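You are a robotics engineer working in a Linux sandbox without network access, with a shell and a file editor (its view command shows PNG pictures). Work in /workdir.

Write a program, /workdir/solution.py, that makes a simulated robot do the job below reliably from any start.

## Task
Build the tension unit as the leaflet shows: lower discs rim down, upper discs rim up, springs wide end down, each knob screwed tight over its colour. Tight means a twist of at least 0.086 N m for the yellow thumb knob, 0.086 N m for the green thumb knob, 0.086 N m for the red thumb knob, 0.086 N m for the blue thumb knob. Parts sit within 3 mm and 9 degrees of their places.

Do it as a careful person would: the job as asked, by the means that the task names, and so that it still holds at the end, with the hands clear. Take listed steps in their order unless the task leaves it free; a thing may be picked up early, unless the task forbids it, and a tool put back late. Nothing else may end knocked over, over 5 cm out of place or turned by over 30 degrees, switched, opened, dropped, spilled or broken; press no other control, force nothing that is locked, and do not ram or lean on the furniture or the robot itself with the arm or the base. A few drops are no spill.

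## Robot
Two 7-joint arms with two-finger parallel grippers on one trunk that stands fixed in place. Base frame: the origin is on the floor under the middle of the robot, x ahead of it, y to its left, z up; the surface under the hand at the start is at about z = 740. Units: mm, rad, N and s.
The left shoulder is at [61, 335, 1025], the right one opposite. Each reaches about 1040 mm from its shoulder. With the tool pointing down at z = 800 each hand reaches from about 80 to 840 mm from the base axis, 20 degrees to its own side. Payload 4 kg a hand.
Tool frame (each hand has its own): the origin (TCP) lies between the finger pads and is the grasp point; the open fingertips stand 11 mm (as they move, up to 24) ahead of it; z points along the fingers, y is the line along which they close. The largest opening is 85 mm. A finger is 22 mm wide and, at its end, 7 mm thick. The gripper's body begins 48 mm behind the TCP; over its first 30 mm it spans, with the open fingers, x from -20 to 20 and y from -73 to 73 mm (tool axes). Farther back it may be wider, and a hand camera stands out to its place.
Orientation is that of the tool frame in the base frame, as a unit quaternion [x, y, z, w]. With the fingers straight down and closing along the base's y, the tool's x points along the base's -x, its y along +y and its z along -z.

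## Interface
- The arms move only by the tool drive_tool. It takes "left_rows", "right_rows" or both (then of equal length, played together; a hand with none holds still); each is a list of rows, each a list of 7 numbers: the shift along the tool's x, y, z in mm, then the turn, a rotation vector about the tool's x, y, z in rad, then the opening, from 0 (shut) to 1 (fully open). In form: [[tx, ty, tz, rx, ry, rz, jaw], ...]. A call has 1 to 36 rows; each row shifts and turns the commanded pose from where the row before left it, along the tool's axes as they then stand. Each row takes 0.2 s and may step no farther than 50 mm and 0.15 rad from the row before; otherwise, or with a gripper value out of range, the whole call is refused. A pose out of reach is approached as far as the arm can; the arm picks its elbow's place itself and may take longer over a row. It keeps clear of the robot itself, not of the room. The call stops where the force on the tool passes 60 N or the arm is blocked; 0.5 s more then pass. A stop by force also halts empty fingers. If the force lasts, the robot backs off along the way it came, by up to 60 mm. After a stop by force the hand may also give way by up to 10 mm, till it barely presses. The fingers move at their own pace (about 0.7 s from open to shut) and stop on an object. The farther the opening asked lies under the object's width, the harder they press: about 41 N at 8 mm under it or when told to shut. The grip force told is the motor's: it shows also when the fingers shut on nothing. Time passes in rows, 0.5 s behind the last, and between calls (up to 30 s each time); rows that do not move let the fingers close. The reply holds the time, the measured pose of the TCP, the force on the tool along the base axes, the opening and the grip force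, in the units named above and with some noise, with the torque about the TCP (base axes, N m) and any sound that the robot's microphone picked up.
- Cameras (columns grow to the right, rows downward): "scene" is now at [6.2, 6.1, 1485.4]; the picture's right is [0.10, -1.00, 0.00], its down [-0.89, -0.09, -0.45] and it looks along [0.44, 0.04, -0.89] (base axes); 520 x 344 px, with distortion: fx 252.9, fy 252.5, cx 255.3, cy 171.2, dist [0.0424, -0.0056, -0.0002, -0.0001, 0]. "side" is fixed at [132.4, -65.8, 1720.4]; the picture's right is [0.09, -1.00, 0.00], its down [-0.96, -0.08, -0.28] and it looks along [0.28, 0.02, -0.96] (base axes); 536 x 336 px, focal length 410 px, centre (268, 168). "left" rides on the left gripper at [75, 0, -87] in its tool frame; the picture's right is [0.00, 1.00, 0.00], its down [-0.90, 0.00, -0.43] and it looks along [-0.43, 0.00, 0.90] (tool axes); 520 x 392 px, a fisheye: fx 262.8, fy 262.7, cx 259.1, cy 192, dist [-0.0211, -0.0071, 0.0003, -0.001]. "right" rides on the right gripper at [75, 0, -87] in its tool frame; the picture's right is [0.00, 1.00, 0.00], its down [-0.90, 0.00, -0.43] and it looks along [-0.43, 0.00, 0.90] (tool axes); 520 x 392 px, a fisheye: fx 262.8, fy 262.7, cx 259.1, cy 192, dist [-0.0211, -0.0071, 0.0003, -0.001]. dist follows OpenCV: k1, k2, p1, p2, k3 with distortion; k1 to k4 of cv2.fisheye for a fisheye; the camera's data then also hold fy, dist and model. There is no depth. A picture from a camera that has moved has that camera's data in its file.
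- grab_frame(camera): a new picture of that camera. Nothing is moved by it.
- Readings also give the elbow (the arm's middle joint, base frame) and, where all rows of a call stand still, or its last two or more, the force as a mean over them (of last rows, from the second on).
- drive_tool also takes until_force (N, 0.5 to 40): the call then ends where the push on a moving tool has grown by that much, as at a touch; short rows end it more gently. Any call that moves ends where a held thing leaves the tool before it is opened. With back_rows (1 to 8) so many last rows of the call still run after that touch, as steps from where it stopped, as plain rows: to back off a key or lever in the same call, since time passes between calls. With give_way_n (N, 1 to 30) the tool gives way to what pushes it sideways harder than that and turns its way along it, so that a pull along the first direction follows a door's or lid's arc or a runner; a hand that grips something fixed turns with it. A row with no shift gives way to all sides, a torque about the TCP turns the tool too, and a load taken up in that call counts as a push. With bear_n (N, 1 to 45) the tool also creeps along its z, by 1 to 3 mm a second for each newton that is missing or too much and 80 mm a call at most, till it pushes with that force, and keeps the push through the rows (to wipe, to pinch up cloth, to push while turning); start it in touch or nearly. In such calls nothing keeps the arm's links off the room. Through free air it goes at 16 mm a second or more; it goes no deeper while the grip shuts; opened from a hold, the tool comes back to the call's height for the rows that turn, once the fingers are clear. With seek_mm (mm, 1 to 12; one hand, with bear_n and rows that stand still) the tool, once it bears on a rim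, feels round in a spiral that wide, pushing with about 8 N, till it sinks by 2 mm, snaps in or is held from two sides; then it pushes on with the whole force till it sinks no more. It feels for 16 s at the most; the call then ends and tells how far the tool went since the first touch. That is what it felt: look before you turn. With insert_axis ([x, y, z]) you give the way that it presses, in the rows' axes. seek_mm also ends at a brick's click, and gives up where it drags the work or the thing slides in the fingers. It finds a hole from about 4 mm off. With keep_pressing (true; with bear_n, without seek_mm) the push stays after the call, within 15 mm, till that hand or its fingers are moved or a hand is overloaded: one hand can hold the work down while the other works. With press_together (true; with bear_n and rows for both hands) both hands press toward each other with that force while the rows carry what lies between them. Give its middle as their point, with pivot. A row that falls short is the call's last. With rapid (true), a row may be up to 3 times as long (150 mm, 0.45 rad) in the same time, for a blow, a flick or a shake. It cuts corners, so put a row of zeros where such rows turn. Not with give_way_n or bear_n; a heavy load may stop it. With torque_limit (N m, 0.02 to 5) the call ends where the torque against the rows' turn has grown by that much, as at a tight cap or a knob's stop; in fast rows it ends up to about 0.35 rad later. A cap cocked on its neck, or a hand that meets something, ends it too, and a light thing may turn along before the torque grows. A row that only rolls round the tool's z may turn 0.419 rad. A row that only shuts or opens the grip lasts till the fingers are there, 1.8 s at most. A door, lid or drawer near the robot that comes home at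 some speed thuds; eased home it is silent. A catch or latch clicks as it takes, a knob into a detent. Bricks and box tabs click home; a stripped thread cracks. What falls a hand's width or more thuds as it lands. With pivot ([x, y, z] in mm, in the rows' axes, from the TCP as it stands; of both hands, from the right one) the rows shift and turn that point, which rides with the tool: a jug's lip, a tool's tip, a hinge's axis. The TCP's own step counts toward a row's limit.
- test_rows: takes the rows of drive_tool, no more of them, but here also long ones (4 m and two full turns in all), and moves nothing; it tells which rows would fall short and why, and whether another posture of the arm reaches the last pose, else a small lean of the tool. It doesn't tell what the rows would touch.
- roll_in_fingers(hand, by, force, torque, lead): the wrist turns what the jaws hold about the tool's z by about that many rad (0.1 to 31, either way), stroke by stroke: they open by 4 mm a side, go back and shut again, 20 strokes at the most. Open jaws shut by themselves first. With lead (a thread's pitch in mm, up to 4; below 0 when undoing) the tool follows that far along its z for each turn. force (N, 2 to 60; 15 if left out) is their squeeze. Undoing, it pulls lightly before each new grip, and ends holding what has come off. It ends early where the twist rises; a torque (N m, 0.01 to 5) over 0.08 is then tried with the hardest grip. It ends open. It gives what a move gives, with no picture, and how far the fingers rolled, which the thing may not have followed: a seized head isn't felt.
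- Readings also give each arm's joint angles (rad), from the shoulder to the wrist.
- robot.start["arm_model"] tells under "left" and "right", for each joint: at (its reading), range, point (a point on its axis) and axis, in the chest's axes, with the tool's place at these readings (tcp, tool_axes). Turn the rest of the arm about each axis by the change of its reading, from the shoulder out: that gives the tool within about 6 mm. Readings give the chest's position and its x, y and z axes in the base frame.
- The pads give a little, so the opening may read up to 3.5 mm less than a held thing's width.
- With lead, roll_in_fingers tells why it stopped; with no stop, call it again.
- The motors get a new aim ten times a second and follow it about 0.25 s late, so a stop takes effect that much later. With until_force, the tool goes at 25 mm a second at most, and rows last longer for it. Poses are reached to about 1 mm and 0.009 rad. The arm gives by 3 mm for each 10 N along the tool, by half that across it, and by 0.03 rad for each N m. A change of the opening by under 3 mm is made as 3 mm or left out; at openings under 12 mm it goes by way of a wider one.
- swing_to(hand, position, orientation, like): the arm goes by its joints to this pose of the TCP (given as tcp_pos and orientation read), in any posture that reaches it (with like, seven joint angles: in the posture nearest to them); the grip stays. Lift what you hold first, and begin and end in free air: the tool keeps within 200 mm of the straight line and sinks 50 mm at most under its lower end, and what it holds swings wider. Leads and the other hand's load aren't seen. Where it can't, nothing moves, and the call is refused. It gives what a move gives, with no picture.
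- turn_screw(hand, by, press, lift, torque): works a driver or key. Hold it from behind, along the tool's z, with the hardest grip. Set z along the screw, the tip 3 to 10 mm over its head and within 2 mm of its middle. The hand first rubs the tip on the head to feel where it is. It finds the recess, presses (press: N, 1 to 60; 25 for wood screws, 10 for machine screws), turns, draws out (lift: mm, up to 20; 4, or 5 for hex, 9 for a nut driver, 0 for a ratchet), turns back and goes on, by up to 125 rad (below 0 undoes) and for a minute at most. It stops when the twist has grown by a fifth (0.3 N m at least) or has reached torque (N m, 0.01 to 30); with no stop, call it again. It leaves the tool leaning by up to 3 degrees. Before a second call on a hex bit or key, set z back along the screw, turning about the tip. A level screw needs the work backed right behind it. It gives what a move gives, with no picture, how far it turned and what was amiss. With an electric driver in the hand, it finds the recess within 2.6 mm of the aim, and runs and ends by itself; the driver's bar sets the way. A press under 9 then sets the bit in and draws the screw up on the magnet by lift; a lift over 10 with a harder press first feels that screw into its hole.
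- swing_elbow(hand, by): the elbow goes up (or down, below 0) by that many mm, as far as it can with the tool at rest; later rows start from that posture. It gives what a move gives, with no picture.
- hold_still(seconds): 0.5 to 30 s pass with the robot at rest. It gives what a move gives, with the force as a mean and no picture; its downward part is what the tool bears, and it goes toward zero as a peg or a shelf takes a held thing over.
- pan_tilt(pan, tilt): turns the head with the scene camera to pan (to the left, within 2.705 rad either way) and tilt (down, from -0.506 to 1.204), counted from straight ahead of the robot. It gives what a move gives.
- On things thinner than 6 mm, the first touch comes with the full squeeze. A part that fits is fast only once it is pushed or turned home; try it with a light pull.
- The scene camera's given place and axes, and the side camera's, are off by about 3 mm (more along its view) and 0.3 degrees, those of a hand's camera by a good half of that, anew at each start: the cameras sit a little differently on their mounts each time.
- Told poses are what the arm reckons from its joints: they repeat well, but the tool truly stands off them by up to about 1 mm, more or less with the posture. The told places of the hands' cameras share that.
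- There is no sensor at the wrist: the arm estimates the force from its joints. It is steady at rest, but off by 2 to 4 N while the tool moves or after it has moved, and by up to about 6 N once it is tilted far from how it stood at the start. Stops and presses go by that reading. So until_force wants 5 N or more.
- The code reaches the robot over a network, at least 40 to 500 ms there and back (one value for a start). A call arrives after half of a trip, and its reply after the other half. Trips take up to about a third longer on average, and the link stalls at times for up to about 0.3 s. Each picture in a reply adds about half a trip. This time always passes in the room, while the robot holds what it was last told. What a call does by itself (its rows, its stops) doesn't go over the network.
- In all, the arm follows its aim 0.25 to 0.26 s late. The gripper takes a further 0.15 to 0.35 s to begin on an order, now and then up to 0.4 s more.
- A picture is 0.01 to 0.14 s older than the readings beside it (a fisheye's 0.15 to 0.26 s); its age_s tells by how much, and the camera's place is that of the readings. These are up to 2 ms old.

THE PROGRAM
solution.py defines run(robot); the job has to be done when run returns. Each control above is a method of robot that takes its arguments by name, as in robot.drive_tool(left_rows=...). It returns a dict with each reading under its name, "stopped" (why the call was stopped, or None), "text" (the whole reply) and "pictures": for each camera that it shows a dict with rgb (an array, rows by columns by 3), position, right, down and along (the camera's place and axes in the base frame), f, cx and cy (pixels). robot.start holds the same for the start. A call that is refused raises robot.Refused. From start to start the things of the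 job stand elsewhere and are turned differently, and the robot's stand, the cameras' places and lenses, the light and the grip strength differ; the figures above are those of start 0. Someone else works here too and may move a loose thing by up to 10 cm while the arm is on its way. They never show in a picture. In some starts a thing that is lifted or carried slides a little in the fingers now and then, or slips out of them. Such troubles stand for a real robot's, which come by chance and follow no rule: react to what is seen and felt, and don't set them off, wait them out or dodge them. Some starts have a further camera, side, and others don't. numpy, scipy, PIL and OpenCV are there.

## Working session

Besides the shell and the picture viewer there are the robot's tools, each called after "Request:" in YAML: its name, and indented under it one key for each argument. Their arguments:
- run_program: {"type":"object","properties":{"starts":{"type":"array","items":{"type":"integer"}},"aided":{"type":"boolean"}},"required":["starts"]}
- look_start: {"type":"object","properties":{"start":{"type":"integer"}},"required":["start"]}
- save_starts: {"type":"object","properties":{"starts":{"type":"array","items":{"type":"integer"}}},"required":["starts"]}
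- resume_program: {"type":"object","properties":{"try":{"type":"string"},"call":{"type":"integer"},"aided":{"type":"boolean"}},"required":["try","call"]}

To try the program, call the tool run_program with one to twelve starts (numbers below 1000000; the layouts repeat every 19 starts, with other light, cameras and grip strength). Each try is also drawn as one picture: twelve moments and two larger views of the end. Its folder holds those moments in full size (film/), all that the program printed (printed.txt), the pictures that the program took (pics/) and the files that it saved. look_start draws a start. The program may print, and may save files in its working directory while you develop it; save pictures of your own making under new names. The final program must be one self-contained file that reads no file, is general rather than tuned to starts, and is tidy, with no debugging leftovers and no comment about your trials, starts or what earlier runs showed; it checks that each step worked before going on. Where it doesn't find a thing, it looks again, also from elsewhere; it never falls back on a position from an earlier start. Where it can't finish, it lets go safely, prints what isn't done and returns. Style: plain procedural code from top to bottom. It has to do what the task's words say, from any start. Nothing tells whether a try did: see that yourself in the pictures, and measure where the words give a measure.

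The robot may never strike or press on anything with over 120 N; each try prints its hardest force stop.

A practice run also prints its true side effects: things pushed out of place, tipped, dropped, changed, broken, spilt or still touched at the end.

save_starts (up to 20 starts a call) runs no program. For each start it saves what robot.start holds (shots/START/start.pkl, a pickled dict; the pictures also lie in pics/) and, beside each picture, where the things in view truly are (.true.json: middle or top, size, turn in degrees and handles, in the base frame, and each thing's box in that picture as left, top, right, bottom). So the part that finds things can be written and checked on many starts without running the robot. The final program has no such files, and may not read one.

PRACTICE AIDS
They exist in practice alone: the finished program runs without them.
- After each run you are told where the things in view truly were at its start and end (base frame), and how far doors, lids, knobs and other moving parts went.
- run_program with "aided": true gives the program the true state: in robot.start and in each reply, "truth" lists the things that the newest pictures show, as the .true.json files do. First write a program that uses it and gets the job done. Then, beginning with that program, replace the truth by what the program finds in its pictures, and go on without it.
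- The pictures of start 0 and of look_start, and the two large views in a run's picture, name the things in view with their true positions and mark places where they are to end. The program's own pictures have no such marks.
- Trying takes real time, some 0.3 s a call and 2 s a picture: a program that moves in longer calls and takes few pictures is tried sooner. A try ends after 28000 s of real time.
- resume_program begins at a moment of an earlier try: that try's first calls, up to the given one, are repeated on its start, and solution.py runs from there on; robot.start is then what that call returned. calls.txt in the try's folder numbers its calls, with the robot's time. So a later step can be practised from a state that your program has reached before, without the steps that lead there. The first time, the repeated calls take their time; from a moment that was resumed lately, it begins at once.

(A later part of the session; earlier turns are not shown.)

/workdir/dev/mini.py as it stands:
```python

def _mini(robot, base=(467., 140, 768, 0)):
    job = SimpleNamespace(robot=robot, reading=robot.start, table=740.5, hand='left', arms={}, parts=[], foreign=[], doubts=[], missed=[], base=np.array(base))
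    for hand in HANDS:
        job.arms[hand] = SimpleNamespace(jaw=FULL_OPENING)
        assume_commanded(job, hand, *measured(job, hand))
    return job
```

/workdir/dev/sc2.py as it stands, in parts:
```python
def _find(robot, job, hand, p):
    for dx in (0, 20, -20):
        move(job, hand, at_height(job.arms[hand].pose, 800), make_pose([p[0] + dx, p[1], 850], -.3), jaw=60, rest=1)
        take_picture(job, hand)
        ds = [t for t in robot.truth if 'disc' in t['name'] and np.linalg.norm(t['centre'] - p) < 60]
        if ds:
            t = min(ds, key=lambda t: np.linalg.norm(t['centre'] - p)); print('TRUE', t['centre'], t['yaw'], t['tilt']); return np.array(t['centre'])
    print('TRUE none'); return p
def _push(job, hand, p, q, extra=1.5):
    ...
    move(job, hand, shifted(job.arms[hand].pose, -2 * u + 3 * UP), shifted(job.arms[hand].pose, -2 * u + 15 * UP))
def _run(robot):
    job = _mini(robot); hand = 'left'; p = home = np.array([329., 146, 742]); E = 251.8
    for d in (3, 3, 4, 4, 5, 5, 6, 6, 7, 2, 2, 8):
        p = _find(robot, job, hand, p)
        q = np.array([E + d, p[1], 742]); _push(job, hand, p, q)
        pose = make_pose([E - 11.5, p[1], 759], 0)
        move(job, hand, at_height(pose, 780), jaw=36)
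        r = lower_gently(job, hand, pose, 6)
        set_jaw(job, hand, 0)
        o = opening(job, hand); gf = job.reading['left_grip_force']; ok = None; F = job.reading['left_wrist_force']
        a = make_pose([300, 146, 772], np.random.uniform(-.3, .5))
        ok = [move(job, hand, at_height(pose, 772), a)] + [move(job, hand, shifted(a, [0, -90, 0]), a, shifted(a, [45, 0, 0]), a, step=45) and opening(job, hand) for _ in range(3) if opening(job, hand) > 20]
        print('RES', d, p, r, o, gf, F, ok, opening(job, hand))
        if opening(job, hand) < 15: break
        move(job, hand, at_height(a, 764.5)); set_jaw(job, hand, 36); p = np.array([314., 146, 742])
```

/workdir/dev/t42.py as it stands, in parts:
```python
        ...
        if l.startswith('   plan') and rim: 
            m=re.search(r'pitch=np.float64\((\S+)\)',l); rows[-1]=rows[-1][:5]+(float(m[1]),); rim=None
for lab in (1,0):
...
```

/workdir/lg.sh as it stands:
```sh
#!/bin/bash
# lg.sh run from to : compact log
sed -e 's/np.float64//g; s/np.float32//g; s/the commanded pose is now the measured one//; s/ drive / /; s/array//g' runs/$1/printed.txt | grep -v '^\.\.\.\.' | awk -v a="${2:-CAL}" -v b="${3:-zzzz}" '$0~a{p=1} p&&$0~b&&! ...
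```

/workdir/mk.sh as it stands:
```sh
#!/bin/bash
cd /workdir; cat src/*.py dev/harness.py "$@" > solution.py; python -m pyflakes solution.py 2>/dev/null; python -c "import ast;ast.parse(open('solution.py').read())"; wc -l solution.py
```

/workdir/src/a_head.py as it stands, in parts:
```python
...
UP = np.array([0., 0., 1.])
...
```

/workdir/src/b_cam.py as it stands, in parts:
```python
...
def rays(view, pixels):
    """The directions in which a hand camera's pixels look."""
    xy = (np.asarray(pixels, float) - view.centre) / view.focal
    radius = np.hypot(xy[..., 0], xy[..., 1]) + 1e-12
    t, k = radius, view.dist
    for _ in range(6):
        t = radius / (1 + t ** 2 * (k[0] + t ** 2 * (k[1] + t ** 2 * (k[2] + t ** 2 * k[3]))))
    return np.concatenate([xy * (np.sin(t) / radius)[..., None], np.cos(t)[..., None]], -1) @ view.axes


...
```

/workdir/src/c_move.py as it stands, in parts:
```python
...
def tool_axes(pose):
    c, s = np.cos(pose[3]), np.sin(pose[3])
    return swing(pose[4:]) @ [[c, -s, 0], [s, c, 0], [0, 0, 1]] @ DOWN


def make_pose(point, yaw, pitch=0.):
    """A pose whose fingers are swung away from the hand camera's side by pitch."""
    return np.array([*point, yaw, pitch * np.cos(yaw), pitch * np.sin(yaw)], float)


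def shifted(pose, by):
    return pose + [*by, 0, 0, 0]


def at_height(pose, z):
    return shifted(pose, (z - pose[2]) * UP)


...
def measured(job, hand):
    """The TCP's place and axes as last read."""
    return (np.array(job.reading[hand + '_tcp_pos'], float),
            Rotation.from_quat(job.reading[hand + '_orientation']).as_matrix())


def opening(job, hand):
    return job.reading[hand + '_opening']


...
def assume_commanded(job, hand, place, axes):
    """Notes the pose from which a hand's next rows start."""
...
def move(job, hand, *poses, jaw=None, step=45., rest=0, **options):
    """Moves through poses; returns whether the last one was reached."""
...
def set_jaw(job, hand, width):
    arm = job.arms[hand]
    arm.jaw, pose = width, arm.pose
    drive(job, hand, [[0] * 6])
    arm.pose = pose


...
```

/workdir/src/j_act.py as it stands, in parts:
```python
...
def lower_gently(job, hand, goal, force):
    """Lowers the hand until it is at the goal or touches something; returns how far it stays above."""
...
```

```bash
cd /workdir; python - <<'EOF'
s=open('/workdir/dev/sc2.py').read()
s=s[:s.index('def _run')]+'''def _run(robot):
    job = _mini(robot); hand = 'left'; p = home = np.array([329., 146, 742]); rng = np.random.default_rng(1); w = 24.
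    G = lambda: job.reading['left_grip_force']
    for trial in range(16):
        p = _find(robot, job, hand, p)
        if np.linalg.norm(p - home) > 10: _push(job, hand, p, home); p = _find(robot, job, hand, home)
        pose = make_pose([p[0] + rng.uniform(-1, 1), p[1] + rng.uniform(-1, 1), 765], rng.uniform(-.5, .5))
        move(job, hand, shifted(pose, 10 * UP), jaw=29)
        lower_gently(job, hand, shifted(pose, -5 * UP), 6)
        extra = (1.5, 2.5)[trial % 2]
        move(job, hand, shifted(job.arms[hand].pose, -extra * UP), rest=2)
        tries = []
        for _ in range(12):
            set_jaw(job, hand, w); move(job, hand, job.arms[hand].pose, rest=2); tries.append((round(w, 2), opening(job, hand), G()))
            if 4 < G() < 15: break
            w += .25 if G() > 10 else -.25
            set_jaw(job, hand, 29)
        low = job.arms[hand].pose
        a = shifted(low, (extra + 5) * UP)
        move(job, hand, a, step=3, rest=2); ok = [G()]
        for _ in range(2):
            move(job, hand, shifted(a, [0, -90, 0]), a, shifted(a, [45, 0, 0]), a, step=45); ok.append(G())
        move(job, hand, shifted(low, (extra + 1) * UP))
        print('RES', extra, tries, ok, opening(job, hand))
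        set_jaw(job, hand, 36)
'''
s=s.replace("p) < 60]","p) < 110]")
open('/workdir/dev/sc2.py','w').write(s)
EOF
./mk.sh dev/mini.py dev/sc2.py
```

```text
1381 solution.py
```

Request:
resume_program:
  try: "018_start14"
  call: 157
  aided: true

```text
start 14: the program ran to its end; ended at 1355 s after 681 calls; force stops 0; side effects: none; picture: runs/026_start14/film.png
truly, at the start (base frame, mm): eyelet bar middle [370.0, 120.0, 750.0], turned -66.0 degrees; tension disc middle [334.0, 300.0, 758.0], turned 107.0 degrees; tension disc middle [320.0, 348.0, 761.0], turned 107.0 degrees; tension spring middle [334.0, -45.0, 757.0], turned -94.0 degrees; tension disc middle [384.0, 315.0, 758.0], turned 107.0 degrees; tension disc middle [370.0, 363.0, 761.0], turned 107.0 degrees; tension spring middle [385.0, -49.0, 757.0], turned -94.0 degrees; tension disc middle [434.0, 330.0, 758.0], turned 107.0 degrees; tension disc middle [419.0, 378.0, 761.0], turned 107.0 degrees; tension spring middle [437.0, -52.0, 757.0], turned -94.0 degrees; tension disc middle [484.0, 345.0, 758.0], turned 107.0 degrees; tension disc middle [469.0, 393.0, 761.0], turned 107.0 degrees; tension spring middle [489.0, -56.0, 757.0], turned -94.0 degrees; yellow thumb knob middle [435.0, -118.0, 757.0], turned 52.0 degrees; green thumb knob middle [276.0, 54.0, 749.0], turned -143.0 degrees; red thumb knob middle [609.0, -112.0, 749.0], turned 108.0 degrees
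truly, at the end (base frame, mm): 
.2), (1.75, 1.9, 0.1), (1.5, 0.0, 21.5), (1.75, 1.9, 0.1), (1.5, 0.0, 21.5), (1.75, 1.9, 0.0)] [0.2, 0.0, 0.0] 28.9
   #681 t=1354.7 drive l n=1  [330.7, 134.9, 772.8] yaw 0.253 z(0.002 0.000) op 35.9 g 0.1 F [1.2, 0.7, -0.5] Tz 0.01 q [-0.68  2.21  0.91  0.54  1.37] 
cpu 3.5
....................................................................................................
....................................................................................................
....................................................................................................
....................................................................................................
....................................................................................................
....................................................................................................
....................................................................................................
....................................................................................................
....................................................................................................
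....................................................................................................
....................................................................................................
....................................................................................................
....................................................................................................
....................................................................................................
....................................................................................................
....................................................................................................
....................................................................................................
....................................................................................................
....................................................................................................
....................................................................................................
....................................................................................................
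....................................................................................................
```

```bash
cd /workdir; grep -A12 "CRASH" runs/026_start14/printed.txt; grep "RES\|TRUE" runs/026_start14/printed.txt
```

```text
TRUE [329.0, 146.0, 742.0] -79.0 180
RES 1.5 [(24.0, 24.8, 4.6)] [4.9, 5.2, 4.6] 24.8
TRUE [329.0, 147.0, 742.0] -79.0 180
RES 2.5 [(24.0, 23.7, 3.7), (23.75, 23.7, 0.2), (23.5, 23.7, 0.1), (23.25, 23.7, 0.0), (23.0, 23.7, 2.3), (22.75, 23.7, 2.2), (22.5, 23.7, 17.6), (22.75, 23.7, 1.3), (22.5, 23.7, 14.7)] [15.0, 15.0, 14.4] 23.7
TRUE [329.0, 146.0, 742.0] -77.0 180
RES 1.5 [(22.5, 24.4, 15.2), (22.75, 23.7, 2.9), (22.5, 23.7, 17.7), (22.75, 23.7, 1.3), (22.5, 23.7, 17.1), (22.75, 23.7, 1.0), (22.5, 23.7, 18.3), (22.75, 23.7, 13.8)] [26.0, 1.9, 0.0] 23.3
TRUE none
RES 2.5 [(22.75, 22.6, 0.0), (22.5, 22.6, 0.0), (22.25, 22.9, 0.3), (22.0, 21.5, 0.0), (21.75, 21.5, 0.3), (21.5, 21.5, 0.1), (21.25, 21.8, 0.7), (21.0, 20.4, 0.1), (20.75, 20.7, 1.5), (20.5, 20.4, 0.1), (20.25, 21.1, 0.7), (20.0, 19.6, 0.0)] [0.0, 0.1, 0.0] 28.9
TRUE [333.0, 37.0, 742.0] -58.0 180
TRUE none
RES 1.5 [(19.75, 24.8, 15.6), (20.0, 24.4, 14.0)] [0.1, 0.1, 0.0] 20.0
TRUE [327.0, 108.0, 742.0] -82.0 180
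TRUE none
RES 2.5 [(20.0, 24.1, 17.6), (20.25, 23.7, 15.4), (20.5, 23.7, 15.9), (20.75, 21.1, 0.2), (20.5, 20.4, 0.0), (20.25, 20.4, 0.1), (20.0, 20.4, 0.0), (19.75, 20.4, 0.1), (19.5, 19.2, 0.0), (19.25, 19.2, 0.1), (19.0, 19.2, 0.1), (18.75, 19.2, 0.1)] [0.1, 0.0, 0.1] 29.2
TRUE [328.0, 144.0, 742.0] -77.0 180
RES 1.5 [(18.5, 24.8, 16.4), (18.75, 24.8, 15.1), (19.0, 14.1, 0.2), (18.75, 19.2, 0.0), (18.5, 18.5, 0.3), (18.25, 18.9, 0.9), (18.0, 18.5, 0.9), (17.75, 17.8, 0.3), (17.5, 17.8, 0.0), (17.25, 17.8, 0.0), (17.0, 16.6, 0.5), (16.75, 16.6, 0.1)] [0.0, 0.0, 0.0] 28.9
TRUE [328.0, 142.0, 742.0] -82.0 180
RES 2.5 [(16.5, 23.7, 19.9), (16.75, 21.1, 15.9), (17.0, 16.3, 0.0), (16.75, 16.3, 0.1), (16.5, 16.3, 0.1), (16.25, 16.3, 0.0), (16.0, 15.5, 0.0), (15.75, 15.5, 0.0), (15.5, 15.5, 0.0), (15.25, 15.5, 0.0), (15.0, 14.4, 0.0), (14.75, 14.4, 0.0)] [0.0, 0.0, 0.0] 29.6
TRUE [328.0, 143.0, 742.0] -81.0 180
RES 1.5 [(14.5, 24.8, 24.4), (14.75, 15.5, 0.8), (14.5, 14.8, 0.1), (14.25, 14.1, 0.0), (14.0, 14.4, 1.6), (13.75, 14.1, 0.0), (13.5, 22.6, 13.1)] [0.3, 0.1, 0.0] 13.7
TRUE [327.0, 144.0, 742.0] -76.0 180
RES 2.5 [(13.5, 24.1, 26.0), (13.75, 23.7, 22.9), (14.0, 18.5, 15.9), (14.25, 14.8, 0.1), (14.0, 13.7, 0.0), (13.75, 13.7, 0.1), (13.5, 13.7, 0.1), (13.25, 13.7, 0.1), (13.0, 12.9, 0.1), (12.75, 12.9, 0.1), (12.5, 12.9, 0.1), (12.25, 12.9, 0.1)] [0.0, 0.1, 0.1] 28.9
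TRUE [329.0, 130.0, 742.0] -80.0 180
TRUE [327.0, 145.0, 742.0] -75.0 180
RES 1.5 [(12.0, 24.4, 25.1), (12.25, 12.6, 0.1), (12.0, 11.8, 0.0), (11.75, 11.8, 0.1), (11.5, 11.8, 0.5), (11.25, 10.7, 0.1), (11.0, 10.7, 0.0), (10.75, 10.7, 0.1), (10.5, 10.7, 0.1), (10.25, 10.0, 0.1), (10.0, 10.0, 0.0), (9.75, 9.6, 0.1)] [0.2, 0.0, 0.0] 28.9
TRUE [327.0, 141.0, 742.0] -68.0 180
RES 2.5 [(9.5, 24.8, 26.6), (9.75, 10.7, 0.4), (9.5, 9.6, 0.5), (9.25, 9.6, 0.1), (9.0, 9.2, 0.4), (8.75, 8.1, 0.0), (8.5, 8.5, 0.7), (8.25, 8.9, 0.1), (8.0, 8.1, 0.7), (7.75, 8.5, 0.1), (7.5, 6.7, 0.2), (7.25, 7.8, 0.0)] [0.0, 0.1, 0.0] 29.6
TRUE [327.0, 141.0, 742.0] -68.0 180
RES 1.5 [(7.0, 23.3, 26.8), (7.25, 7.8, 0.1), (7.0, 6.7, 0.0), (6.75, 5.5, 0.1), (6.5, 5.5, 0.0), (6.25, 7.0, 0.0), (6.0, 6.3, 0.1), (5.75, 5.2, 0.2), (5.5, 5.9, 0.2), (5.25, 4.4, 0.1), (5.0, 4.8, 0.0), (4.75, 5.5, 0.1)] [0.2, 0.1, 0.1] 28.5
TRUE [327.0, 145.0, 742.0] -75.0 180
RES 2.5 [(4.5, 24.8, 26.4), (4.75, 0.0, 17.2), (5.0, 5.9, 0.1), (4.75, 4.1, 0.0), (4.5, 4.1, 0.0), (4.25, 4.1, 0.0), (4.0, 4.1, 0.0), (3.75, 4.1, 0.1), (3.5, 4.1, 0.1), (3.25, 2.2, 0.1), (3.0, 3.0, 0.0), (2.75, 1.9, 0.1)] [0.0, 0.0, 0.2] 29.2
TRUE [327.0, 146.0, 742.0] -77.0 180
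RES 1.5 [(2.5, 24.8, 25.2), (2.75, 0.0, 17.4), (3.0, 1.9, 0.0), (2.75, 1.9, 0.0), (2.5, 0.0, 17.3), (2.75, 1.9, 0.1), (2.5, 0.0, 17.1), (2.75, 1.9, 0.0), (2.5, 0.0, 17.3), (2.75, 1.9, 0.8), (2.5, 1.9, 0.3), (2.25, 1.9, 0.1)] [0.0, 0.1, 0.1] 29.2
TRUE [329.0, 137.0, 742.0] -89.0 180
RES 2.5 [(2.0, 24.1, 26.1), (2.25, 0.0, 17.2), (2.5, 1.5, 1.7), (2.25, 1.9, 0.1), (2.0, 1.9, 0.4), (1.75, 1.9, 0.0), (1.5, 0.0, 21.2), (1.75, 1.9, 0.1), (1.5, 0.0, 21.5), (1.75, 1.9, 0.1), (1.5, 0.0, 21.5), (1.75, 1.9, 0.0)] [0.2, 0.0, 0.0] 28.9
```

```bash
cd /workdir; python - <<'EOF'
s=open('/workdir/dev/sc2.py').read()
s=s[:s.index('def _run')]+'''def _run(robot):
    job = _mini(robot); hand = 'left'; p = home = np.array([329., 146, 742]); rng = np.random.default_rng(1)
    G = lambda: job.reading['left_grip_force']
    for trial in range(20):
        p = _find(robot, job, hand, p)
        if np.linalg.norm(p - home) > 10: _push(job, hand, p, home); p = _find(robot, job, hand, home)
        pose = make_pose([p[0] + rng.uniform(-1, 1), p[1] + rng.uniform(-1, 1), 765], rng.uniform(-.5, .5))
        move(job, hand, shifted(pose, 10 * UP), jaw=30)
        lower_gently(job, hand, shifted(pose, -5 * UP), 6)
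        touch = at_height(pose, job.arms[hand].pose[2]); tries = []; w = 24.2
        if trial % 4 == 3:
            move(job, hand, shifted(touch, -2.5 * UP), rest=2)
            job.reading = robot.roll_in_fingers(hand=hand, by=-.15, force=8, lead=-.1)
            assume_commanded(job, hand, *measured(job, hand)); job.arms[hand].jaw = opening(job, hand) - .8
            tries = ['roll', opening(job, hand), G()]
        else:
          for _ in range(10):
            move(job, hand, touch, jaw=30, rest=2); move(job, hand, shifted(touch, -2.5 * UP), rest=1)
            set_jaw(job, hand, w); tries.append((round(w, 2), opening(job, hand), G()))
            if G() < 16:
                move(job, hand, shifted(touch, 2 * UP), step=2, rest=2); tries.append(G())
                if G() > 2: break
                w -= .4
            else: w += .3
        a = shifted(touch, 6 * UP)
        move(job, hand, a, step=3, rest=2); ok = [G()]
        for _ in range(2):
            if G() > 1: move(job, hand, shifted(a, [0, -90, 0]), a, shifted(a, [45, 0, 0]), a, step=45); ok.append(G())
        move(job, hand, shifted(touch, 1 * UP))
        print('RES', tries, ok, opening(job, hand))
        set_jaw(job, hand, 36)
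'''
open('/workdir/dev/sc2.py','w').write(s)
EOF
./mk.sh dev/mini.py dev/sc2.py
```

```text
1387 solution.py
```

Request:
resume_program:
  try: "018_start14"
  call: 157
  aided: true

```text
start 14: the program ran to its end; ended at 508 s after 132 calls; force stops 0; side effects: tu upper0 is still touched; picture: runs/027_start14/film.png
truly, at the start (base frame, mm): eyelet bar middle [370.0, 120.0, 750.0], turned -66.0 degrees; tension disc middle [334.0, 300.0, 758.0], turned 107.0 degrees; tension disc middle [320.0, 348.0, 761.0], turned 107.0 degrees; tension spring middle [334.0, -45.0, 757.0], turned -94.0 degrees; tension disc middle [384.0, 315.0, 758.0], turned 107.0 degrees; tension disc middle [370.0, 363.0, 761.0], turned 107.0 degrees; tension spring middle [385.0, -49.0, 757.0], turned -94.0 degrees; tension disc middle [434.0, 330.0, 758.0], turned 107.0 degrees; tension disc middle [419.0, 378.0, 761.0], turned 107.0 degrees; tension spring middle [437.0, -52.0, 757.0], turned -94.0 degrees; tension disc middle [484.0, 345.0, 758.0], turned 107.0 degrees; tension disc middle [469.0, 393.0, 761.0], turned 107.0 degrees; tension spring middle [489.0, -56.0, 757.0], turned -94.0 degrees; yellow thumb knob middle [435.0, -118.0, 757.0], turned 52.0 degrees; green thumb knob middle [276.0, 54.0, 749.0], turned -143.0 degrees; red thumb knob middle [609.0, -112.0, 749.0], turned 108.0 degrees
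truly, at the end (base frame, mm): eyelet bar middle [496.0, 140.0, 778.0], turned -90.0 degrees; tension disc middle [364.0, 273.0, 742.0], turned 76.0 degrees; tension disc middle [326.0, 145.0, 742.0], turned -56.0 degrees; tension spring middle [334.0, -45.0, 757.0], turned -94.0 degrees; tension disc middle [369.0, 363.0, 761.0], turned 107.0 degrees; tension spring middle [385.0, -49.0, 757.0], turned -94.0 degrees; tension disc middle [466.0, 166.0, 775.0], turned 100.0 degrees; tension disc middle [419.0, 378.0, 761.0], turned 107.0 degrees; tension spring middle [437.0, -52.0, 757.0], turned -94.0 degrees; tension disc middle [442.0, 86.0, 770.0], turned 139.0 degrees; tension disc middle [468.0, 393.0, 761.0], turned 107.0 degrees; tension spring middle [489.0, -56.0, 757.0], turned -94.0 degrees; yellow thumb knob middle [435.0, -118.0, 757.0], turned 52.0 degrees; green thumb knob middle [276.0, 54.0, 749.0], turned -143.0 degrees; red thumb knob middle [609.0, -112.0, 749.0], turned 108.0 degrees; blue thumb knob middle [382.0, -99.0, 757.0], turned -94.0 degrees
        ~^^^^^^
           ~~~~~~~~~~~~^^
Refused: -0.009411764705882354 is not a number from 0 to 1

cpu 1.2
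....................................................................................................
....................................................................................................
....................................................................................................
....................................................................................................
....................................................................................................
....................................................................................................
....................................................................................................
....................................................................................................
....................................................................................................
....................................................................................................
....................................................................................................
....................................................................................................
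....................................................................................................
....................................................................................................
....................................................................................................
....................................................................................................
....................................................................................................
....................................................................................................
....................................................................................................
....................................................................................................
....................................................................................................
....................................................................................................
```

```bash
cd /workdir; grep -A12 "CRASH" runs/027_start14/printed.txt; grep "RES" runs/027_start14/printed.txt; grep -m2 roll_ runs/027_start14/printed.txt
```

```text
CRASH Traceback (most recent call last):
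  File "solution.py", line 1329, in run
    try: _run(_Spy(robot))
         ~~~~^^^^^^^^^^^^^
  File "solution.py", line 1382, in _run
    move(job, hand, a, step=3, rest=2); ok = [G()]
    ~~~~^^^^^^^^^^^^^^^^^^^^^^^^^^^^^^
  File "solution.py", line 248, in move
    if drive(job, hand, rows_through(arm, poses, step, .125) + [[0] * 6] * rest, **options):
       ~~~~~^^^^^^^^^^^^^^^^^^^^^^^^^^^^^^^^^^^^^^^^^^^^^^^^^^^^^^^^^^^^^^^^^^^^^^^^^^^^^^^
  File "solution.py", line 218, in drive
    job.reading = job.robot.drive_tool(**{hand + '_rows': rows[first:first + 36]}, **options)
                  ~~~~~~~~~~~~~~~~~~~~^^^^^^^^^^^^^^^^^^^^^^^^^^^^^^^^^^^^^^^^^^^^^^^^^^^^^^^
RES [(24.2, 34.0, 2.4), 13.5] [0.1] 24.4
RES [(24.2, 24.1, 0.5), 0.0, (23.8, 24.1, 2.7), 1.8, (23.4, 23.7, 1.8), 2.6] [2.4, 2.3, 2.6] 23.7
RES [(24.2, 24.4, 12.0), 0.5, (23.8, 23.7, 2.4), 2.1] [2.0, 2.5, 1.9] 23.7
RES ['roll', 35.9, 0.0] [0.0] 35.9
RES [(24.2, 24.8, 1.4), 1.2, (23.8, 24.8, 1.6), 2.1] [2.3, 2.4, 1.8] 24.8
RES [(24.2, 24.8, 1.4), 2.1] [1.7, 1.9, 1.1] 24.8
RES [(24.2, 24.1, 0.4), 0.2, (23.8, 24.1, 0.1), 0.0, (23.4, 23.7, 3.8), 3.3] [3.8, 4.2, 4.2] 23.7
   #63 t=404.7 roll_ l n=0 {'by': -0.15, 'force': 8, 'lead': -0.1} [325.9, 147.1, 763.1] yaw 0.188 z(-0.000 0.002) op 35.9 g 0.0 F [1.4, -0.3, 1.0] Tz 0.02 q [-0.85  2.24  1.13  0.64  1.23] ['fingers rolled: -0.157', 'strokes: 1']
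   #131 t=507.8 roll_ l n=0 {'by': -0.15, 'force': 8, 'lead': -0.1} [325.0, 145.7, 768.8] yaw 0.485 z(-0.000 0.002) op 0.0 g 21.1 F [1.2, 1.5, 1.6] Tz 0.1 q [-0.72  2.24  0.99  0.55  1.06] ['fingers rolled: 0.0', 'strokes: 0', 'stopped: the grip shut on nothing']
```

```bash
cd /workdir; python - <<'EOF'
s=open('/workdir/dev/sc2.py').read()
s=s[:s.index('def _run')]+'''def _run(robot):
    job = _mini(robot); hand = 'left'; p = home = np.array([329., 146, 742]); rng = np.random.default_rng(2)
    G = lambda: job.reading['left_grip_force']
    for trial in range(20):
        p = _find(robot, job, hand, p)
        if np.linalg.norm(p - home) > 10: _push(job, hand, p, home); p = _find(robot, job, hand, home)
        pitch = (0, .35, 0, .5)[trial % 4]
        pose = make_pose([p[0] + rng.uniform(-.7, .7), p[1] + rng.uniform(-.7, .7), 740], rng.uniform(-.5, .5), pitch)
        pose = shifted(pose, -tool_axes(pose) @ [-10 * np.sign(pitch), 0, 23])
        move(job, hand, shifted(pose, 12 * UP), jaw=30)
        lower_gently(job, hand, shifted(pose, -5 * UP), 6)
        touch = at_height(pose, job.arms[hand].pose[2]); tries = []; w = 23.8
        for _ in range(10):
            move(job, hand, touch, jaw=30, rest=3); move(job, hand, shifted(touch, -2.5 * UP))
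            move(job, hand, shifted(touch, -2.5 * UP), jaw=w, rest=4); tries.append((round(w, 2), opening(job, hand), G()))
            if G() < 14:
                move(job, hand, shifted(touch, 2 * UP), step=2, rest=2); tries.append(G())
                if G() > 2: break
                w -= .4
            else: w += .3
        a = shifted(touch, 6 * UP)
        move(job, hand, a, step=3, rest=2); ok = [G()]
        for _ in range(2):
            if G() > 1: move(job, hand, shifted(a, [0, -90, 0]), a, shifted(a, [45, 0, 0]), a, step=45); ok.append(G())
        move(job, hand, shifted(touch, 1 * UP))
        print('RES', pitch, round(touch[2] - pose[2], 1), tries, ok, opening(job, hand))
        set_jaw(job, hand, 36)
'''
open('/workdir/dev/sc2.py','w').write(s)
EOF
./mk.sh dev/mini.py dev/sc2.py; grep -c seek_mm runs/023_start*/printed.txt | tr '\n' ' '; for s in runs/023_start*; do awk '/^STEP/{st=$2" "$3} /seek_mm/{print st}' $s/printed.txt; done | sort | uniq -c
```

```text
1383 solution.py
runs/023_start19/printed.txt:0 runs/023_start20/printed.txt:2 runs/023_start21/printed.txt:3 runs/023_start22/printed.txt:0 runs/023_start23/printed.txt:4 runs/023_start24/printed.txt:6 runs/023_start25/printed.txt:6 runs/023_start26/printed.txt:2 runs/023_start27/printed.txt:4 runs/023_start28/printed.txt:0 runs/023_start29/printed.txt:3 runs/023_start30/printed.txt:6       7 knob at
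      5 lower disc
     24 upper disc
```

Request:
resume_program:
  try: "018_start14"
  call: 157
  aided: true

```text
start 14: the program ran to its end; ended at 1805 s after 1002 calls; force stops 0; side effects: none; picture: runs/028_start14/film.png
truly, at the start (base frame, mm): eyelet bar middle [370.0, 120.0, 750.0], turned -66.0 degrees; tension disc middle [334.0, 300.0, 758.0], turned 107.0 degrees; tension disc middle [320.0, 348.0, 761.0], turned 107.0 degrees; tension spring middle [334.0, -45.0, 757.0], turned -94.0 degrees; tension disc middle [384.0, 315.0, 758.0], turned 107.0 degrees; tension disc middle [370.0, 363.0, 761.0], turned 107.0 degrees; tension spring middle [385.0, -49.0, 757.0], turned -94.0 degrees; tension disc middle [434.0, 330.0, 758.0], turned 107.0 degrees; tension disc middle [419.0, 378.0, 761.0], turned 107.0 degrees; tension spring middle [437.0, -52.0, 757.0], turned -94.0 degrees; tension disc middle [484.0, 345.0, 758.0], turned 107.0 degrees; tension disc middle [469.0, 393.0, 761.0], turned 107.0 degrees; tension spring middle [489.0, -56.0, 757.0], turned -94.0 degrees; yellow thumb knob middle [435.0, -118.0, 757.0], turned 52.0 degrees; green thumb knob middle [276.0, 54.0, 749.0], turned -143.0 degrees; red thumb knob middle [609.0, -112.0, 749.0], turned 108.0 degrees
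truly, at the end (base frame, mm): 
0.2, (21.4, 21.5, 0.2), 0.1, (21.0, 21.5, 0.1), 0.2, (20.6, 20.4, 0.2), 0.0, (20.2, 20.4, 0.1), 0.1] [0.1] 20.4
   #1002 t=1804.6 drive l n=1  [326.3, 133.0, 809.4] yaw -0.291 z(0.401 -0.080) op 36.3 g 0.0 F [1.5, -0.4, 1.8] Tz -0.14 q [-1.5   2.53  1.68  1.49  0.85] 
cpu 5.1
....................................................................................................
....................................................................................................
....................................................................................................
....................................................................................................
....................................................................................................
....................................................................................................
....................................................................................................
....................................................................................................
....................................................................................................
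....................................................................................................
....................................................................................................
....................................................................................................
....................................................................................................
....................................................................................................
....................................................................................................
....................................................................................................
....................................................................................................
....................................................................................................
....................................................................................................
....................................................................................................
....................................................................................................
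....................................................................................................
```

```bash
cd /workdir; grep -A12 "CRASH" runs/028_start14/printed.txt; grep "RES" runs/028_start14/printed.txt | sed 's/np.float64//g' | cut -c1-220
```

```text
RES 0 0.3 [(23.8, 34.0, 2.9), 0.1, (23.4, 24.4, 3.5), 3.8] [3.4, 0.0] 22.9
RES 0.35 7.6 [(23.8, 24.1, 0.1), 0.2, (23.4, 23.3, 3.6), 0.1, (23.0, 22.9, 0.0), 0.1, (22.6, 21.8, 2.7), 0.0, (22.2, 21.1, 2.7), 0.0, (21.8, 21.1, 2.7), 0.1, (21.4, 21.1, 2.6), 0.0, (21.0, 21.1, 2.3), 0.1, (20.6, 14.8, 1
RES 0 0.7 [(23.8, 23.3, 1.7), 0.0, (23.4, 20.0, 0.0), 0.1, (23.0, 23.3, 0.1), 0.0, (22.6, 22.9, 0.1), 0.0, (22.2, 20.7, 1.9), 0.1, (21.8, 18.5, 2.4), 0.0, (21.4, 21.5, 2.5), 0.0, (21.0, 21.1, 0.0), 0.1, (20.6, 20.7, 0.1)
RES 0.5 44.5 [(23.8, 24.1, 0.0), 0.1, (23.4, 23.3, 0.0), 0.1, (23.0, 23.3, 0.0), 0.0, (22.6, 23.3, 0.1), 0.1, (22.2, 21.8, 0.0), 0.0, (21.8, 21.8, 0.1), 0.0, (21.4, 21.1, 0.0), 0.2, (21.0, 21.1, 0.1), 0.1, (20.6, 20.0, 0
RES 0 0.8 [(23.8, 23.3, 0.0), 0.1, (23.4, 23.3, 0.0), 0.1, (23.0, 23.7, 0.0), 0.1, (22.6, 22.6, 0.2), 0.1, (22.2, 22.6, 0.0), 0.1, (21.8, 20.7, 2.8), 0.1, (21.4, 20.4, 1.8), 0.0, (21.0, 20.7, 0.6), 0.1, (20.6, 21.5, 1.6)
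RES 0.35 7.9 [(23.8, 23.7, 0.0), 0.1, (23.4, 23.3, 0.1), 0.0, (23.0, 24.1, 0.0), 0.0, (22.6, 21.1, 1.2), 0.0, (22.2, 22.6, 0.1), 0.0, (21.8, 20.4, 1.4), 0.1, (21.4, 20.0, 0.9), 0.0, (21.0, 20.4, 1.2), 0.1, (20.6, 21.1, 3
RES 0 0.4 [(23.8, 24.8, 0.1), 0.1, (23.4, 24.1, 0.2), 0.0, (23.0, 22.9, 0.0), 0.0, (22.6, 21.1, 1.9), 0.0, (22.2, 22.9, 0.0), 0.1, (21.8, 20.4, 2.5), 0.1, (21.4, 20.7, 2.3), 0.0, (21.0, 21.8, 0.1), 0.0, (20.6, 21.1, 1.1)
RES 0.5 10.4 [(23.8, 24.1, 0.0), 0.2, (23.4, 23.7, 1.4), 0.1, (23.0, 23.3, 2.3), 0.0, (22.6, 21.1, 2.3), 0.0, (22.2, 20.7, 0.9), 0.1, (21.8, 21.1, 1.7), 0.0, (21.4, 20.7, 1.4), 0.1, (21.0, 21.1, 1.6), 0.0, (20.6, 20.7, 0
RES 0 0.5 [(23.8, 24.1, 1.8), 0.0, (23.4, 23.3, 2.0), 0.1, (23.0, 23.3, 2.7), 0.0, (22.6, 21.8, 0.0), 0.0, (22.2, 21.1, 1.7), 0.1, (21.8, 21.1, 2.6), 0.1, (21.4, 21.5, 2.3), 0.0, (21.0, 21.5, 0.5), 0.0, (20.6, 20.0, 0.1)
RES 0.35 16.1 [(23.8, 24.1, 0.0), 0.0, (23.4, 23.3, 0.1), 0.0, (23.0, 23.3, 0.1), 0.0, (22.6, 23.3, 0.0), 0.0, (22.2, 21.8, 0.0), 0.2, (21.8, 21.8, 0.0), 0.0, (21.4, 21.1, 0.0), 0.0, (21.0, 21.1, 0.0), 0.1, (20.6, 20.0, 
RES 0 0.7 [(23.8, 22.9, 3.4), 0.1, (23.4, 23.3, 2.4), 0.1, (23.0, 23.3, 2.5), 0.1, (22.6, 21.1, 1.9), 0.0, (22.2, 21.5, 0.1), 0.1, (21.8, 20.4, 1.9), 0.1, (21.4, 20.7, 2.8), 0.1, (21.0, 21.1, 0.2), 0.1, (20.6, 21.1, 2.4)
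RES 0.5 29.0 [(23.8, 24.1, 0.0), 0.0, (23.4, 22.9, 0.1), 0.0, (23.0, 22.9, 0.1), 0.0, (22.6, 22.9, 0.1), 0.0, (22.2, 21.8, 0.2), 0.1, (21.8, 21.8, 0.1), 0.1, (21.4, 20.7, 0.1), 0.2, (21.0, 20.7, 0.1), 0.0, (20.6, 20.7, 0
RES 0 0.6 [(23.8, 24.1, 2.2), 0.0, (23.4, 23.7, 0.1), 0.1, (23.0, 23.3, 0.1), 0.1, (22.6, 22.9, 0.1), 0.0, (22.2, 20.7, 2.3), 0.1, (21.8, 18.9, 2.2), 0.0, (21.4, 21.1, 0.1), 0.1, (21.0, 21.1, 2.5), 0.0, (20.6, 21.1, 1.5)
RES 0.35 7.7 [(23.8, 22.9, 2.1), 0.1, (23.4, 23.3, 0.9), 0.1, (23.0, 22.9, 1.7), 0.1, (22.6, 21.1, 1.4), 0.0, (22.2, 21.5, 2.7), 0.0, (21.8, 20.7, 2.6), 0.0, (21.4, 20.7, 2.6), 0.1, (21.0, 20.7, 0.1), 0.1, (20.6, 20.4, 1
RES 0 0.5 [(23.8, 19.6, 0.4), 0.0, (23.4, 23.7, 0.1), 0.0, (23.0, 23.3, 0.1), 0.1, (22.6, 21.1, 2.7), 0.1, (22.2, 20.4, 0.7), 0.1, (21.8, 21.1, 2.5), 0.0, (21.4, 21.1, 3.1), 0.0, (21.0, 20.7, 0.1), 0.0, (20.6, 20.7, 2.7)
RES 0.5 43.0 [(23.8, 24.1, 0.1), 0.1, (23.4, 24.1, 0.0), 0.1, (23.0, 22.9, 0.0), 0.0, (22.6, 22.9, 0.1), 0.0, (22.2, 21.8, 0.0), 0.0, (21.8, 21.8, 0.1), 0.0, (21.4, 21.8, 0.1), 0.1, (21.0, 20.7, 0.0), 0.0, (20.6, 20.7, 0
RES 0 0.7 [(23.8, 23.7, 1.1), 0.0, (23.4, 23.3, 2.2), 0.0, (23.0, 23.3, 2.8), 0.0, (22.6, 21.8, 3.2), 0.0, (22.2, 21.8, 0.1), 0.1, (21.8, 22.6, 0.1), 0.1, (21.4, 21.1, 2.4), 0.1, (21.0, 21.1, 1.3), 0.1, (20.6, 20.7, 0.1)
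RES 0.35 7.9 [(23.8, 23.7, 0.1), 0.1, (23.4, 22.9, 2.2), 0.0, (23.0, 22.9, 2.6), 0.0, (22.6, 21.1, 1.0), 0.1, (22.2, 20.4, 0.3), 0.1, (21.8, 21.1, 2.4), 0.0, (21.4, 21.1, 2.3), 0.0, (21.0, 21.1, 0.0), 0.0, (20.6, 20.4, 0
RES 0 0.4 [(23.8, 24.1, 0.5), 0.0, (23.4, 23.3, 2.2), 0.0, (23.0, 22.9, 1.9), 0.0, (22.6, 21.5, 2.8), 0.1, (22.2, 21.8, 0.1), 0.2, (21.8, 21.5, 0.1), 0.0, (21.4, 21.1, 0.9), 0.1, (21.0, 20.7, 1.9), 0.1, (20.6, 20.7, 2.1)
RES 0.5 43.1 [(23.8, 23.7, 0.0), 0.0, (23.4, 23.7, 0.0), 0.1, (23.0, 23.7, 0.0), 0.1, (22.6, 22.6, 0.0), 0.0, (22.2, 22.6, 0.1), 0.0, (21.8, 21.5, 0.0), 0.2, (21.4, 21.5, 0.2), 0.1, (21.0, 21.5, 0.1), 0.2, (20.6, 20.4, 0
```

```bash
cd /workdir; grep "TRUE" runs/028_start14/printed.txt | head -4;  W=250 ./lg.sh 028_start14 TRUE | sed 's/ q \[[^]]*\]//; s/z([^)]*)//' | cut -c1-130 | head -24; grep -o "truly, at the end.*" runs/028_start14/*.txt | head -2 | cut -c1-300; ls runs/028_start14
```

```text
TRUE [329.0, 146.0, 742.0] -79.0 180
TRUE none
TRUE none
TRUE none
TRUE [329.0, 146.0, 742.0] -79.0 180
   #3 t=316.7 l n=5  [329.3, 145.8, 775.5] yaw 0.319  op 29.6 g 0.0 F [0.6, 0.6, 1.2] Tz 0.11 
   #4 t=318.3 l n=4 {'until_force': 6} [329.4, 145.8, 763.3] yaw 0.317  op 29.6 g 0.0 F [0.6, 0.5, 2.4] Tz 0.13 ['stopped in row 4
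   #5 t=319.6 l n=2 {'until_force': 6} [329.4, 145.7, 763.3] yaw 0.317  op 29.6 g 0.0 F [1.3, -1.0, 1.6] Tz 0.03 ['stopped in row 
   #6 t=321.1 l n=4  [328.4, 145.6, 763.4] yaw 0.309  op 29.6 g 0.1 F [0.6, 0.4, 0.6] Tz 0.1 
   #7 t=322.1 l n=1  [328.4, 145.6, 763.4] yaw 0.309  op 29.6 g 0.1 F [0.1, 1.0, 6.0] Tz 0.12 
   #8 t=324.5 l n=5  [328.8, 144.6, 763.0] yaw 0.313  op 34.0 g 2.9 F [-0.1, -0.2, 11.2] Tz 0.12 
   #9 t=326.1 l n=5  [328.5, 145.8, 765.0] yaw 0.313  op 33.7 g 0.1 F [1.2, 0.6, 1.6] Tz 0.15 ['stopped in row 5 (left hand): the 
   #10 t=327.7 l n=4  [328.9, 145.9, 763.4] yaw 0.311  op 29.6 g 0.1 F [0.1, 2.0, 2.9] Tz 0.04 
   #11 t=328.6 l n=1  [328.9, 145.8, 763.3] yaw 0.311  op 30.0 g 0.4 F [-0.8, 2.7, 9.8] Tz 0.06 
   #12 t=330.9 l n=5  [328.9, 145.6, 763.7] yaw 0.311  op 24.4 g 3.5 F [0.1, 2.8, 10.2] Tz -0.1 
   #13 t=332.6 l n=5  [328.7, 145.6, 764.9] yaw 0.311  op 24.4 g 3.8 F [0.6, 1.0, -1.0] Tz 0.09 
   #14 t=334.2 l n=4  [328.4, 145.5, 768.7] yaw 0.311  op 24.4 g 3.4 F [-0.2, 0.5, 0.4] Tz 0.04 
   #15 t=336.7 l n=9  [328.8, 146.4, 768.9] yaw 0.313  op 22.9 g 0.0 F [0.7, 0.4, 2.2] Tz 0.06 
   #16 t=337.7 l n=1  [328.0, 145.8, 764.5] yaw 0.313  op 22.9 g 0.0 F [-0.6, 2.0, 1.5] Tz 0.12 
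RES 0 0.3 [(23.8, 34.0, 2.9), 0.1, (23.4, 24.4, 3.5), 3.8] [3.4, 0.0] 22.9
   #17 t=339.1 l n=1  [328.2, 145.5, 764.3] yaw 0.313  op 35.9 g 0.1 F [0.7, 1.0, 1.1] Tz 0.03 
   #18 t=341.6 l n=8  [329.1, 145.6, 850.0] yaw -0.295  op 59.9 g 0.0 F [0.9, 0.2, 2.3] Tz -0.05 
   #19 pic left t=None
   #20 t=343.8 l n=6  [349.0, 146.1, 850.0] yaw -0.295  op 59.9 g 0.1 F [0.9, -0.6, 1.3] Tz 0.12 
   #21 pic left t=None
   #22 t=346.2 l n=6  [309.6, 146.3, 849.8] yaw -0.301  op 59.9 g 0.2 F [0.7, 0.6, -0.2] Tz 0.0 
   #23 pic left t=None
TRUE none
calls.txt
film
film.png
pics
printed.txt
solution.py
```

```bash
cd /workdir; python - <<'EOF'
s=open('/workdir/dev/sc2.py').read()
s=s.replace("[-10 * np.sign(pitch), 0, 23]","[-10 * np.sign(tool_axes(pose)[2, 0]) * (pitch != 0), 0, 23]")
s=s.replace("pitch = (0, .35, 0, .5)[trial % 4]","pitch = (.2, .35, 0, .5)[trial % 4]").replace("rng.uniform(-.5, .5), pitch","rng.uniform(1.2, 1.9), -pitch")
s=s.replace("move(job, hand, shifted(pose, 12 * UP), jaw=30)","move(job, hand, shifted(pose, 50 * UP), shifted(pose, 12 * UP), jaw=30)")
s=s.replace("shifted(a, [0, -90, 0]), a, shifted(a, [45, 0, 0]), a, step=45)","shifted(a, [0, -30, 0]), a, shifted(a, [30, 0, 0]), a, step=15)").replace("for _ in range(10):","for _ in range(6):").replace("range(20)","range(16)")
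s=s.replace("print('TRUE none'); return p","print('TRUE none'); job.none = getattr(job, 'none', 0) + 1; assert job.none < 5; return p")
s=s.replace("[329., 146, 742]); rng","[329., 146, 742]); home = np.array([345., 140, 742]); rng")
open('/workdir/dev/sc2.py','w').write(s)
EOF
./mk.sh dev/mini.py dev/sc2.py
```

```text
1383 solution.py
```

Request:
resume_program:
  try: "018_start14"
  call: 157
  aided: true

```text
start 14: the program ran to its end; ended at 999 s after 377 calls; force stops 0; side effects: none; picture: runs/029_start14/film.png
truly, at the start (base frame, mm): eyelet bar middle [370.0, 120.0, 750.0], turned -66.0 degrees; tension disc middle [334.0, 300.0, 758.0], turned 107.0 degrees; tension disc middle [320.0, 348.0, 761.0], turned 107.0 degrees; tension spring middle [334.0, -45.0, 757.0], turned -94.0 degrees; tension disc middle [384.0, 315.0, 758.0], turned 107.0 degrees; tension disc middle [370.0, 363.0, 761.0], turned 107.0 degrees; tension spring middle [385.0, -49.0, 757.0], turned -94.0 degrees; tension disc middle [434.0, 330.0, 758.0], turned 107.0 degrees; tension disc middle [419.0, 378.0, 761.0], turned 107.0 degrees; tension spring middle [437.0, -52.0, 757.0], turned -94.0 degrees; tension disc middle [484.0, 345.0, 758.0], turned 107.0 degrees; tension disc middle [469.0, 393.0, 761.0], turned 107.0 degrees; tension spring middle [489.0, -56.0, 757.0], turned -94.0 degrees; yellow thumb knob middle [435.0, -118.0, 757.0], turned 52.0 degrees; green thumb knob middle [276.0, 54.0, 749.0], turned -143.0 degrees; red thumb knob middle [609.0, -112.0, 749.0], turned 108.0 degrees
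truly, at the end (base frame, mm): eyelet bar middle [496.0, 140.0, 778.0], turned -90.0 degrees; tension disc middle [364.0, 273.0, 742.0], turned 76.0 degrees; tension disc middle [349.0, 131.0, 742.0], turned -70.0 degrees; tension spring middle [334.0, -45.0, 757.0], turned -94.0 degrees; tension disc middle [467.0, 218.0, 775.0], turned 78.0 degrees; tension disc middle [369.0, 363.0, 761.0], turned 107.0 degrees; tension spring middle [385.0, -49.0, 757.0], turned -94.0 degrees; tension disc middle [466.0, 166.0, 775.0], turned 100.0 degrees; tension disc middle [419.0, 378.0, 761.0], turned 107.0 degrees; tension spring middle [437.0, -52.0, 757.0], turned -94.0 degrees; tension disc middle [442.0, 86.0, 770.0], turned 139.0 degrees; tension disc middle [468.0, 393.0, 761.0], turned 107.0 degrees; tension spring middle [489.0, -56.0, 757.0], turned -94.0 degrees; yellow thumb knob middle [435.0, -118.0, 757.0], turned 52.0 degrees; green thumb knob middle [276.0, 54.0, 749.0], turned -143.0 degrees; red thumb knob middle [609.0, -112.0, 749.0], turned 108.0 degrees
  1.14] 
RES 0.5 0.9 [(23.8, 24.1, 0.4), 0.0, (23.4, 24.1, 1.5), 0.9, (23.0, 24.1, 1.9), 2.5] [2.4, 2.4, 2.6] 24.1
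   #377 t=998.9 drive l n=1  [349.1, 134.5, 767.2] yaw 1.354 z(-0.103 -0.468) op 35.5 g 0.0 F [0.5, 1.4, -0.8] Tz 0.06 q [-0.81  2.25  0.48  0.23  1.14] 
cpu 3.2
....................................................................................................
....................................................................................................
....................................................................................................
....................................................................................................
....................................................................................................
....................................................................................................
....................................................................................................
....................................................................................................
....................................................................................................
....................................................................................................
....................................................................................................
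....................................................................................................
....................................................................................................
....................................................................................................
....................................................................................................
....................................................................................................
....................................................................................................
....................................................................................................
....................................................................................................
....................................................................................................
....................................................................................................
....................................................................................................
```

```bash
cd /workdir; grep "RES\|TRUE" runs/029_start14/printed.txt | sed 's/np.float64//g' | cut -c1-220
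```

```text
TRUE [329.0, 146.0, 742.0] -79.0 180
TRUE [344.0, 141.0, 742.0] -75.0 180
RES 0.2 0.6 [(23.8, 24.1, 0.1), 0.0, (23.4, 23.7, 16.5), (23.7, 23.7, 0.9), 1.0, (23.3, 24.1, 0.3), 0.4, (22.9, 23.7, 1.1), 2.1] [2.0, 1.9, 2.2] 23.7
TRUE [344.0, 141.0, 742.0] -78.0 180
RES 0.35 0.9 [(23.8, 24.1, 0.7), 0.0, (23.4, 24.1, 4.2), 4.1] [3.9, 4.1, 4.1] 24.1
TRUE [344.0, 142.0, 742.0] -78.0 180
RES 0 0.4 [(23.8, 24.8, 5.3), 4.6] [4.5, 4.4, 4.6] 24.8
TRUE [344.0, 142.0, 742.0] -78.0 180
RES 0.5 0.8 [(23.8, 24.1, 3.0), 2.5] [2.3, 2.4, 2.2] 24.1
TRUE [343.0, 141.0, 742.0] -75.0 180
RES 0.2 0.8 [(23.8, 24.8, 1.5), 0.3, (23.4, 24.4, 1.5), 0.4, (23.0, 24.4, 5.6), 0.9, (22.6, 25.2, 5.3), 0.1, (22.2, 22.6, 5.9), 0.1, (21.8, 22.9, 6.2), 1.3] [0.0] 20.4
TRUE none
RES 0.35 0.7 [(23.8, 23.7, 0.5), 0.1, (23.4, 23.3, 0.0), 0.0, (23.0, 21.8, 0.1), 0.1, (22.6, 21.1, 1.8), 0.0, (22.2, 21.5, 2.4), 0.6, (21.8, 21.1, 2.9), 0.0] [0.1] 20.0
TRUE [344.0, 132.0, 742.0] -68.0 180
RES 0 0.5 [(23.8, 24.4, 1.9), 2.4] [2.5, 2.8, 2.3] 24.4
TRUE [345.0, 133.0, 742.0] -67.0 180
RES 0.5 0.8 [(23.8, 24.4, 3.1), 0.1, (23.4, 22.6, 1.6), 1.2, (23.0, 22.9, 3.1), 0.1, (22.6, 21.8, 4.6), 0.0, (22.2, 20.7, 9.2), 0.0, (21.8, 21.5, 2.6), 0.1] [0.1] 20.4
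TRUE [346.0, 125.0, 742.0] -68.0 180
TRUE [345.0, 139.0, 742.0] -68.0 180
RES 0.2 0.4 [(23.8, 24.8, 2.7), 0.1, (23.4, 24.1, 11.1), 0.0, (23.0, 24.1, 4.5), 4.3] [4.5, 4.5, 4.0] 24.1
TRUE [345.0, 139.0, 742.0] -60.0 180
RES 0.35 0.9 [(23.8, 24.1, 2.3), 1.5, (23.4, 24.1, 4.5), 1.5, (23.0, 24.1, 3.5), 3.6] [3.9, 4.0, 3.9] 24.1
TRUE none
RES 0 0.4 [(23.8, 24.8, 3.6), 3.7] [4.4, 3.6, 3.0] 24.8
TRUE none
RES 0.5 0.9 [(23.8, 24.4, 0.6), 0.9, (23.4, 24.1, 4.7), 4.0] [3.9, 3.4, 3.9] 24.1
TRUE [346.0, 138.0, 742.0] -66.0 180
RES 0.2 0.7 [(23.8, 24.4, 1.2), 0.0, (23.4, 24.1, 0.1), 0.1, (23.0, 24.1, 3.1), 2.5] [2.5, 2.9, 2.6] 24.1
TRUE [347.0, 137.0, 742.0] -73.0 180
RES 0.35 0.6 [(23.8, 24.4, 2.7), 0.1, (23.4, 23.3, 11.7), 0.0, (23.0, 23.3, 3.1), 0.3, (22.6, 22.9, 0.6), 0.0, (22.2, 21.8, 2.9), 0.4, (21.8, 21.5, 0.4), 0.1] [0.0] 21.5
TRUE [348.0, 131.0, 742.0] -71.0 180
RES 0 0.6 [(23.8, 24.8, 2.6), 3.1] [2.7, 3.1, 2.8] 24.8
TRUE [349.0, 132.0, 742.0] -71.0 180
RES 0.5 0.9 [(23.8, 24.1, 0.4), 0.0, (23.4, 24.1, 1.5), 0.9, (23.0, 24.1, 1.9), 2.5] [2.4, 2.4, 2.6] 24.1
```

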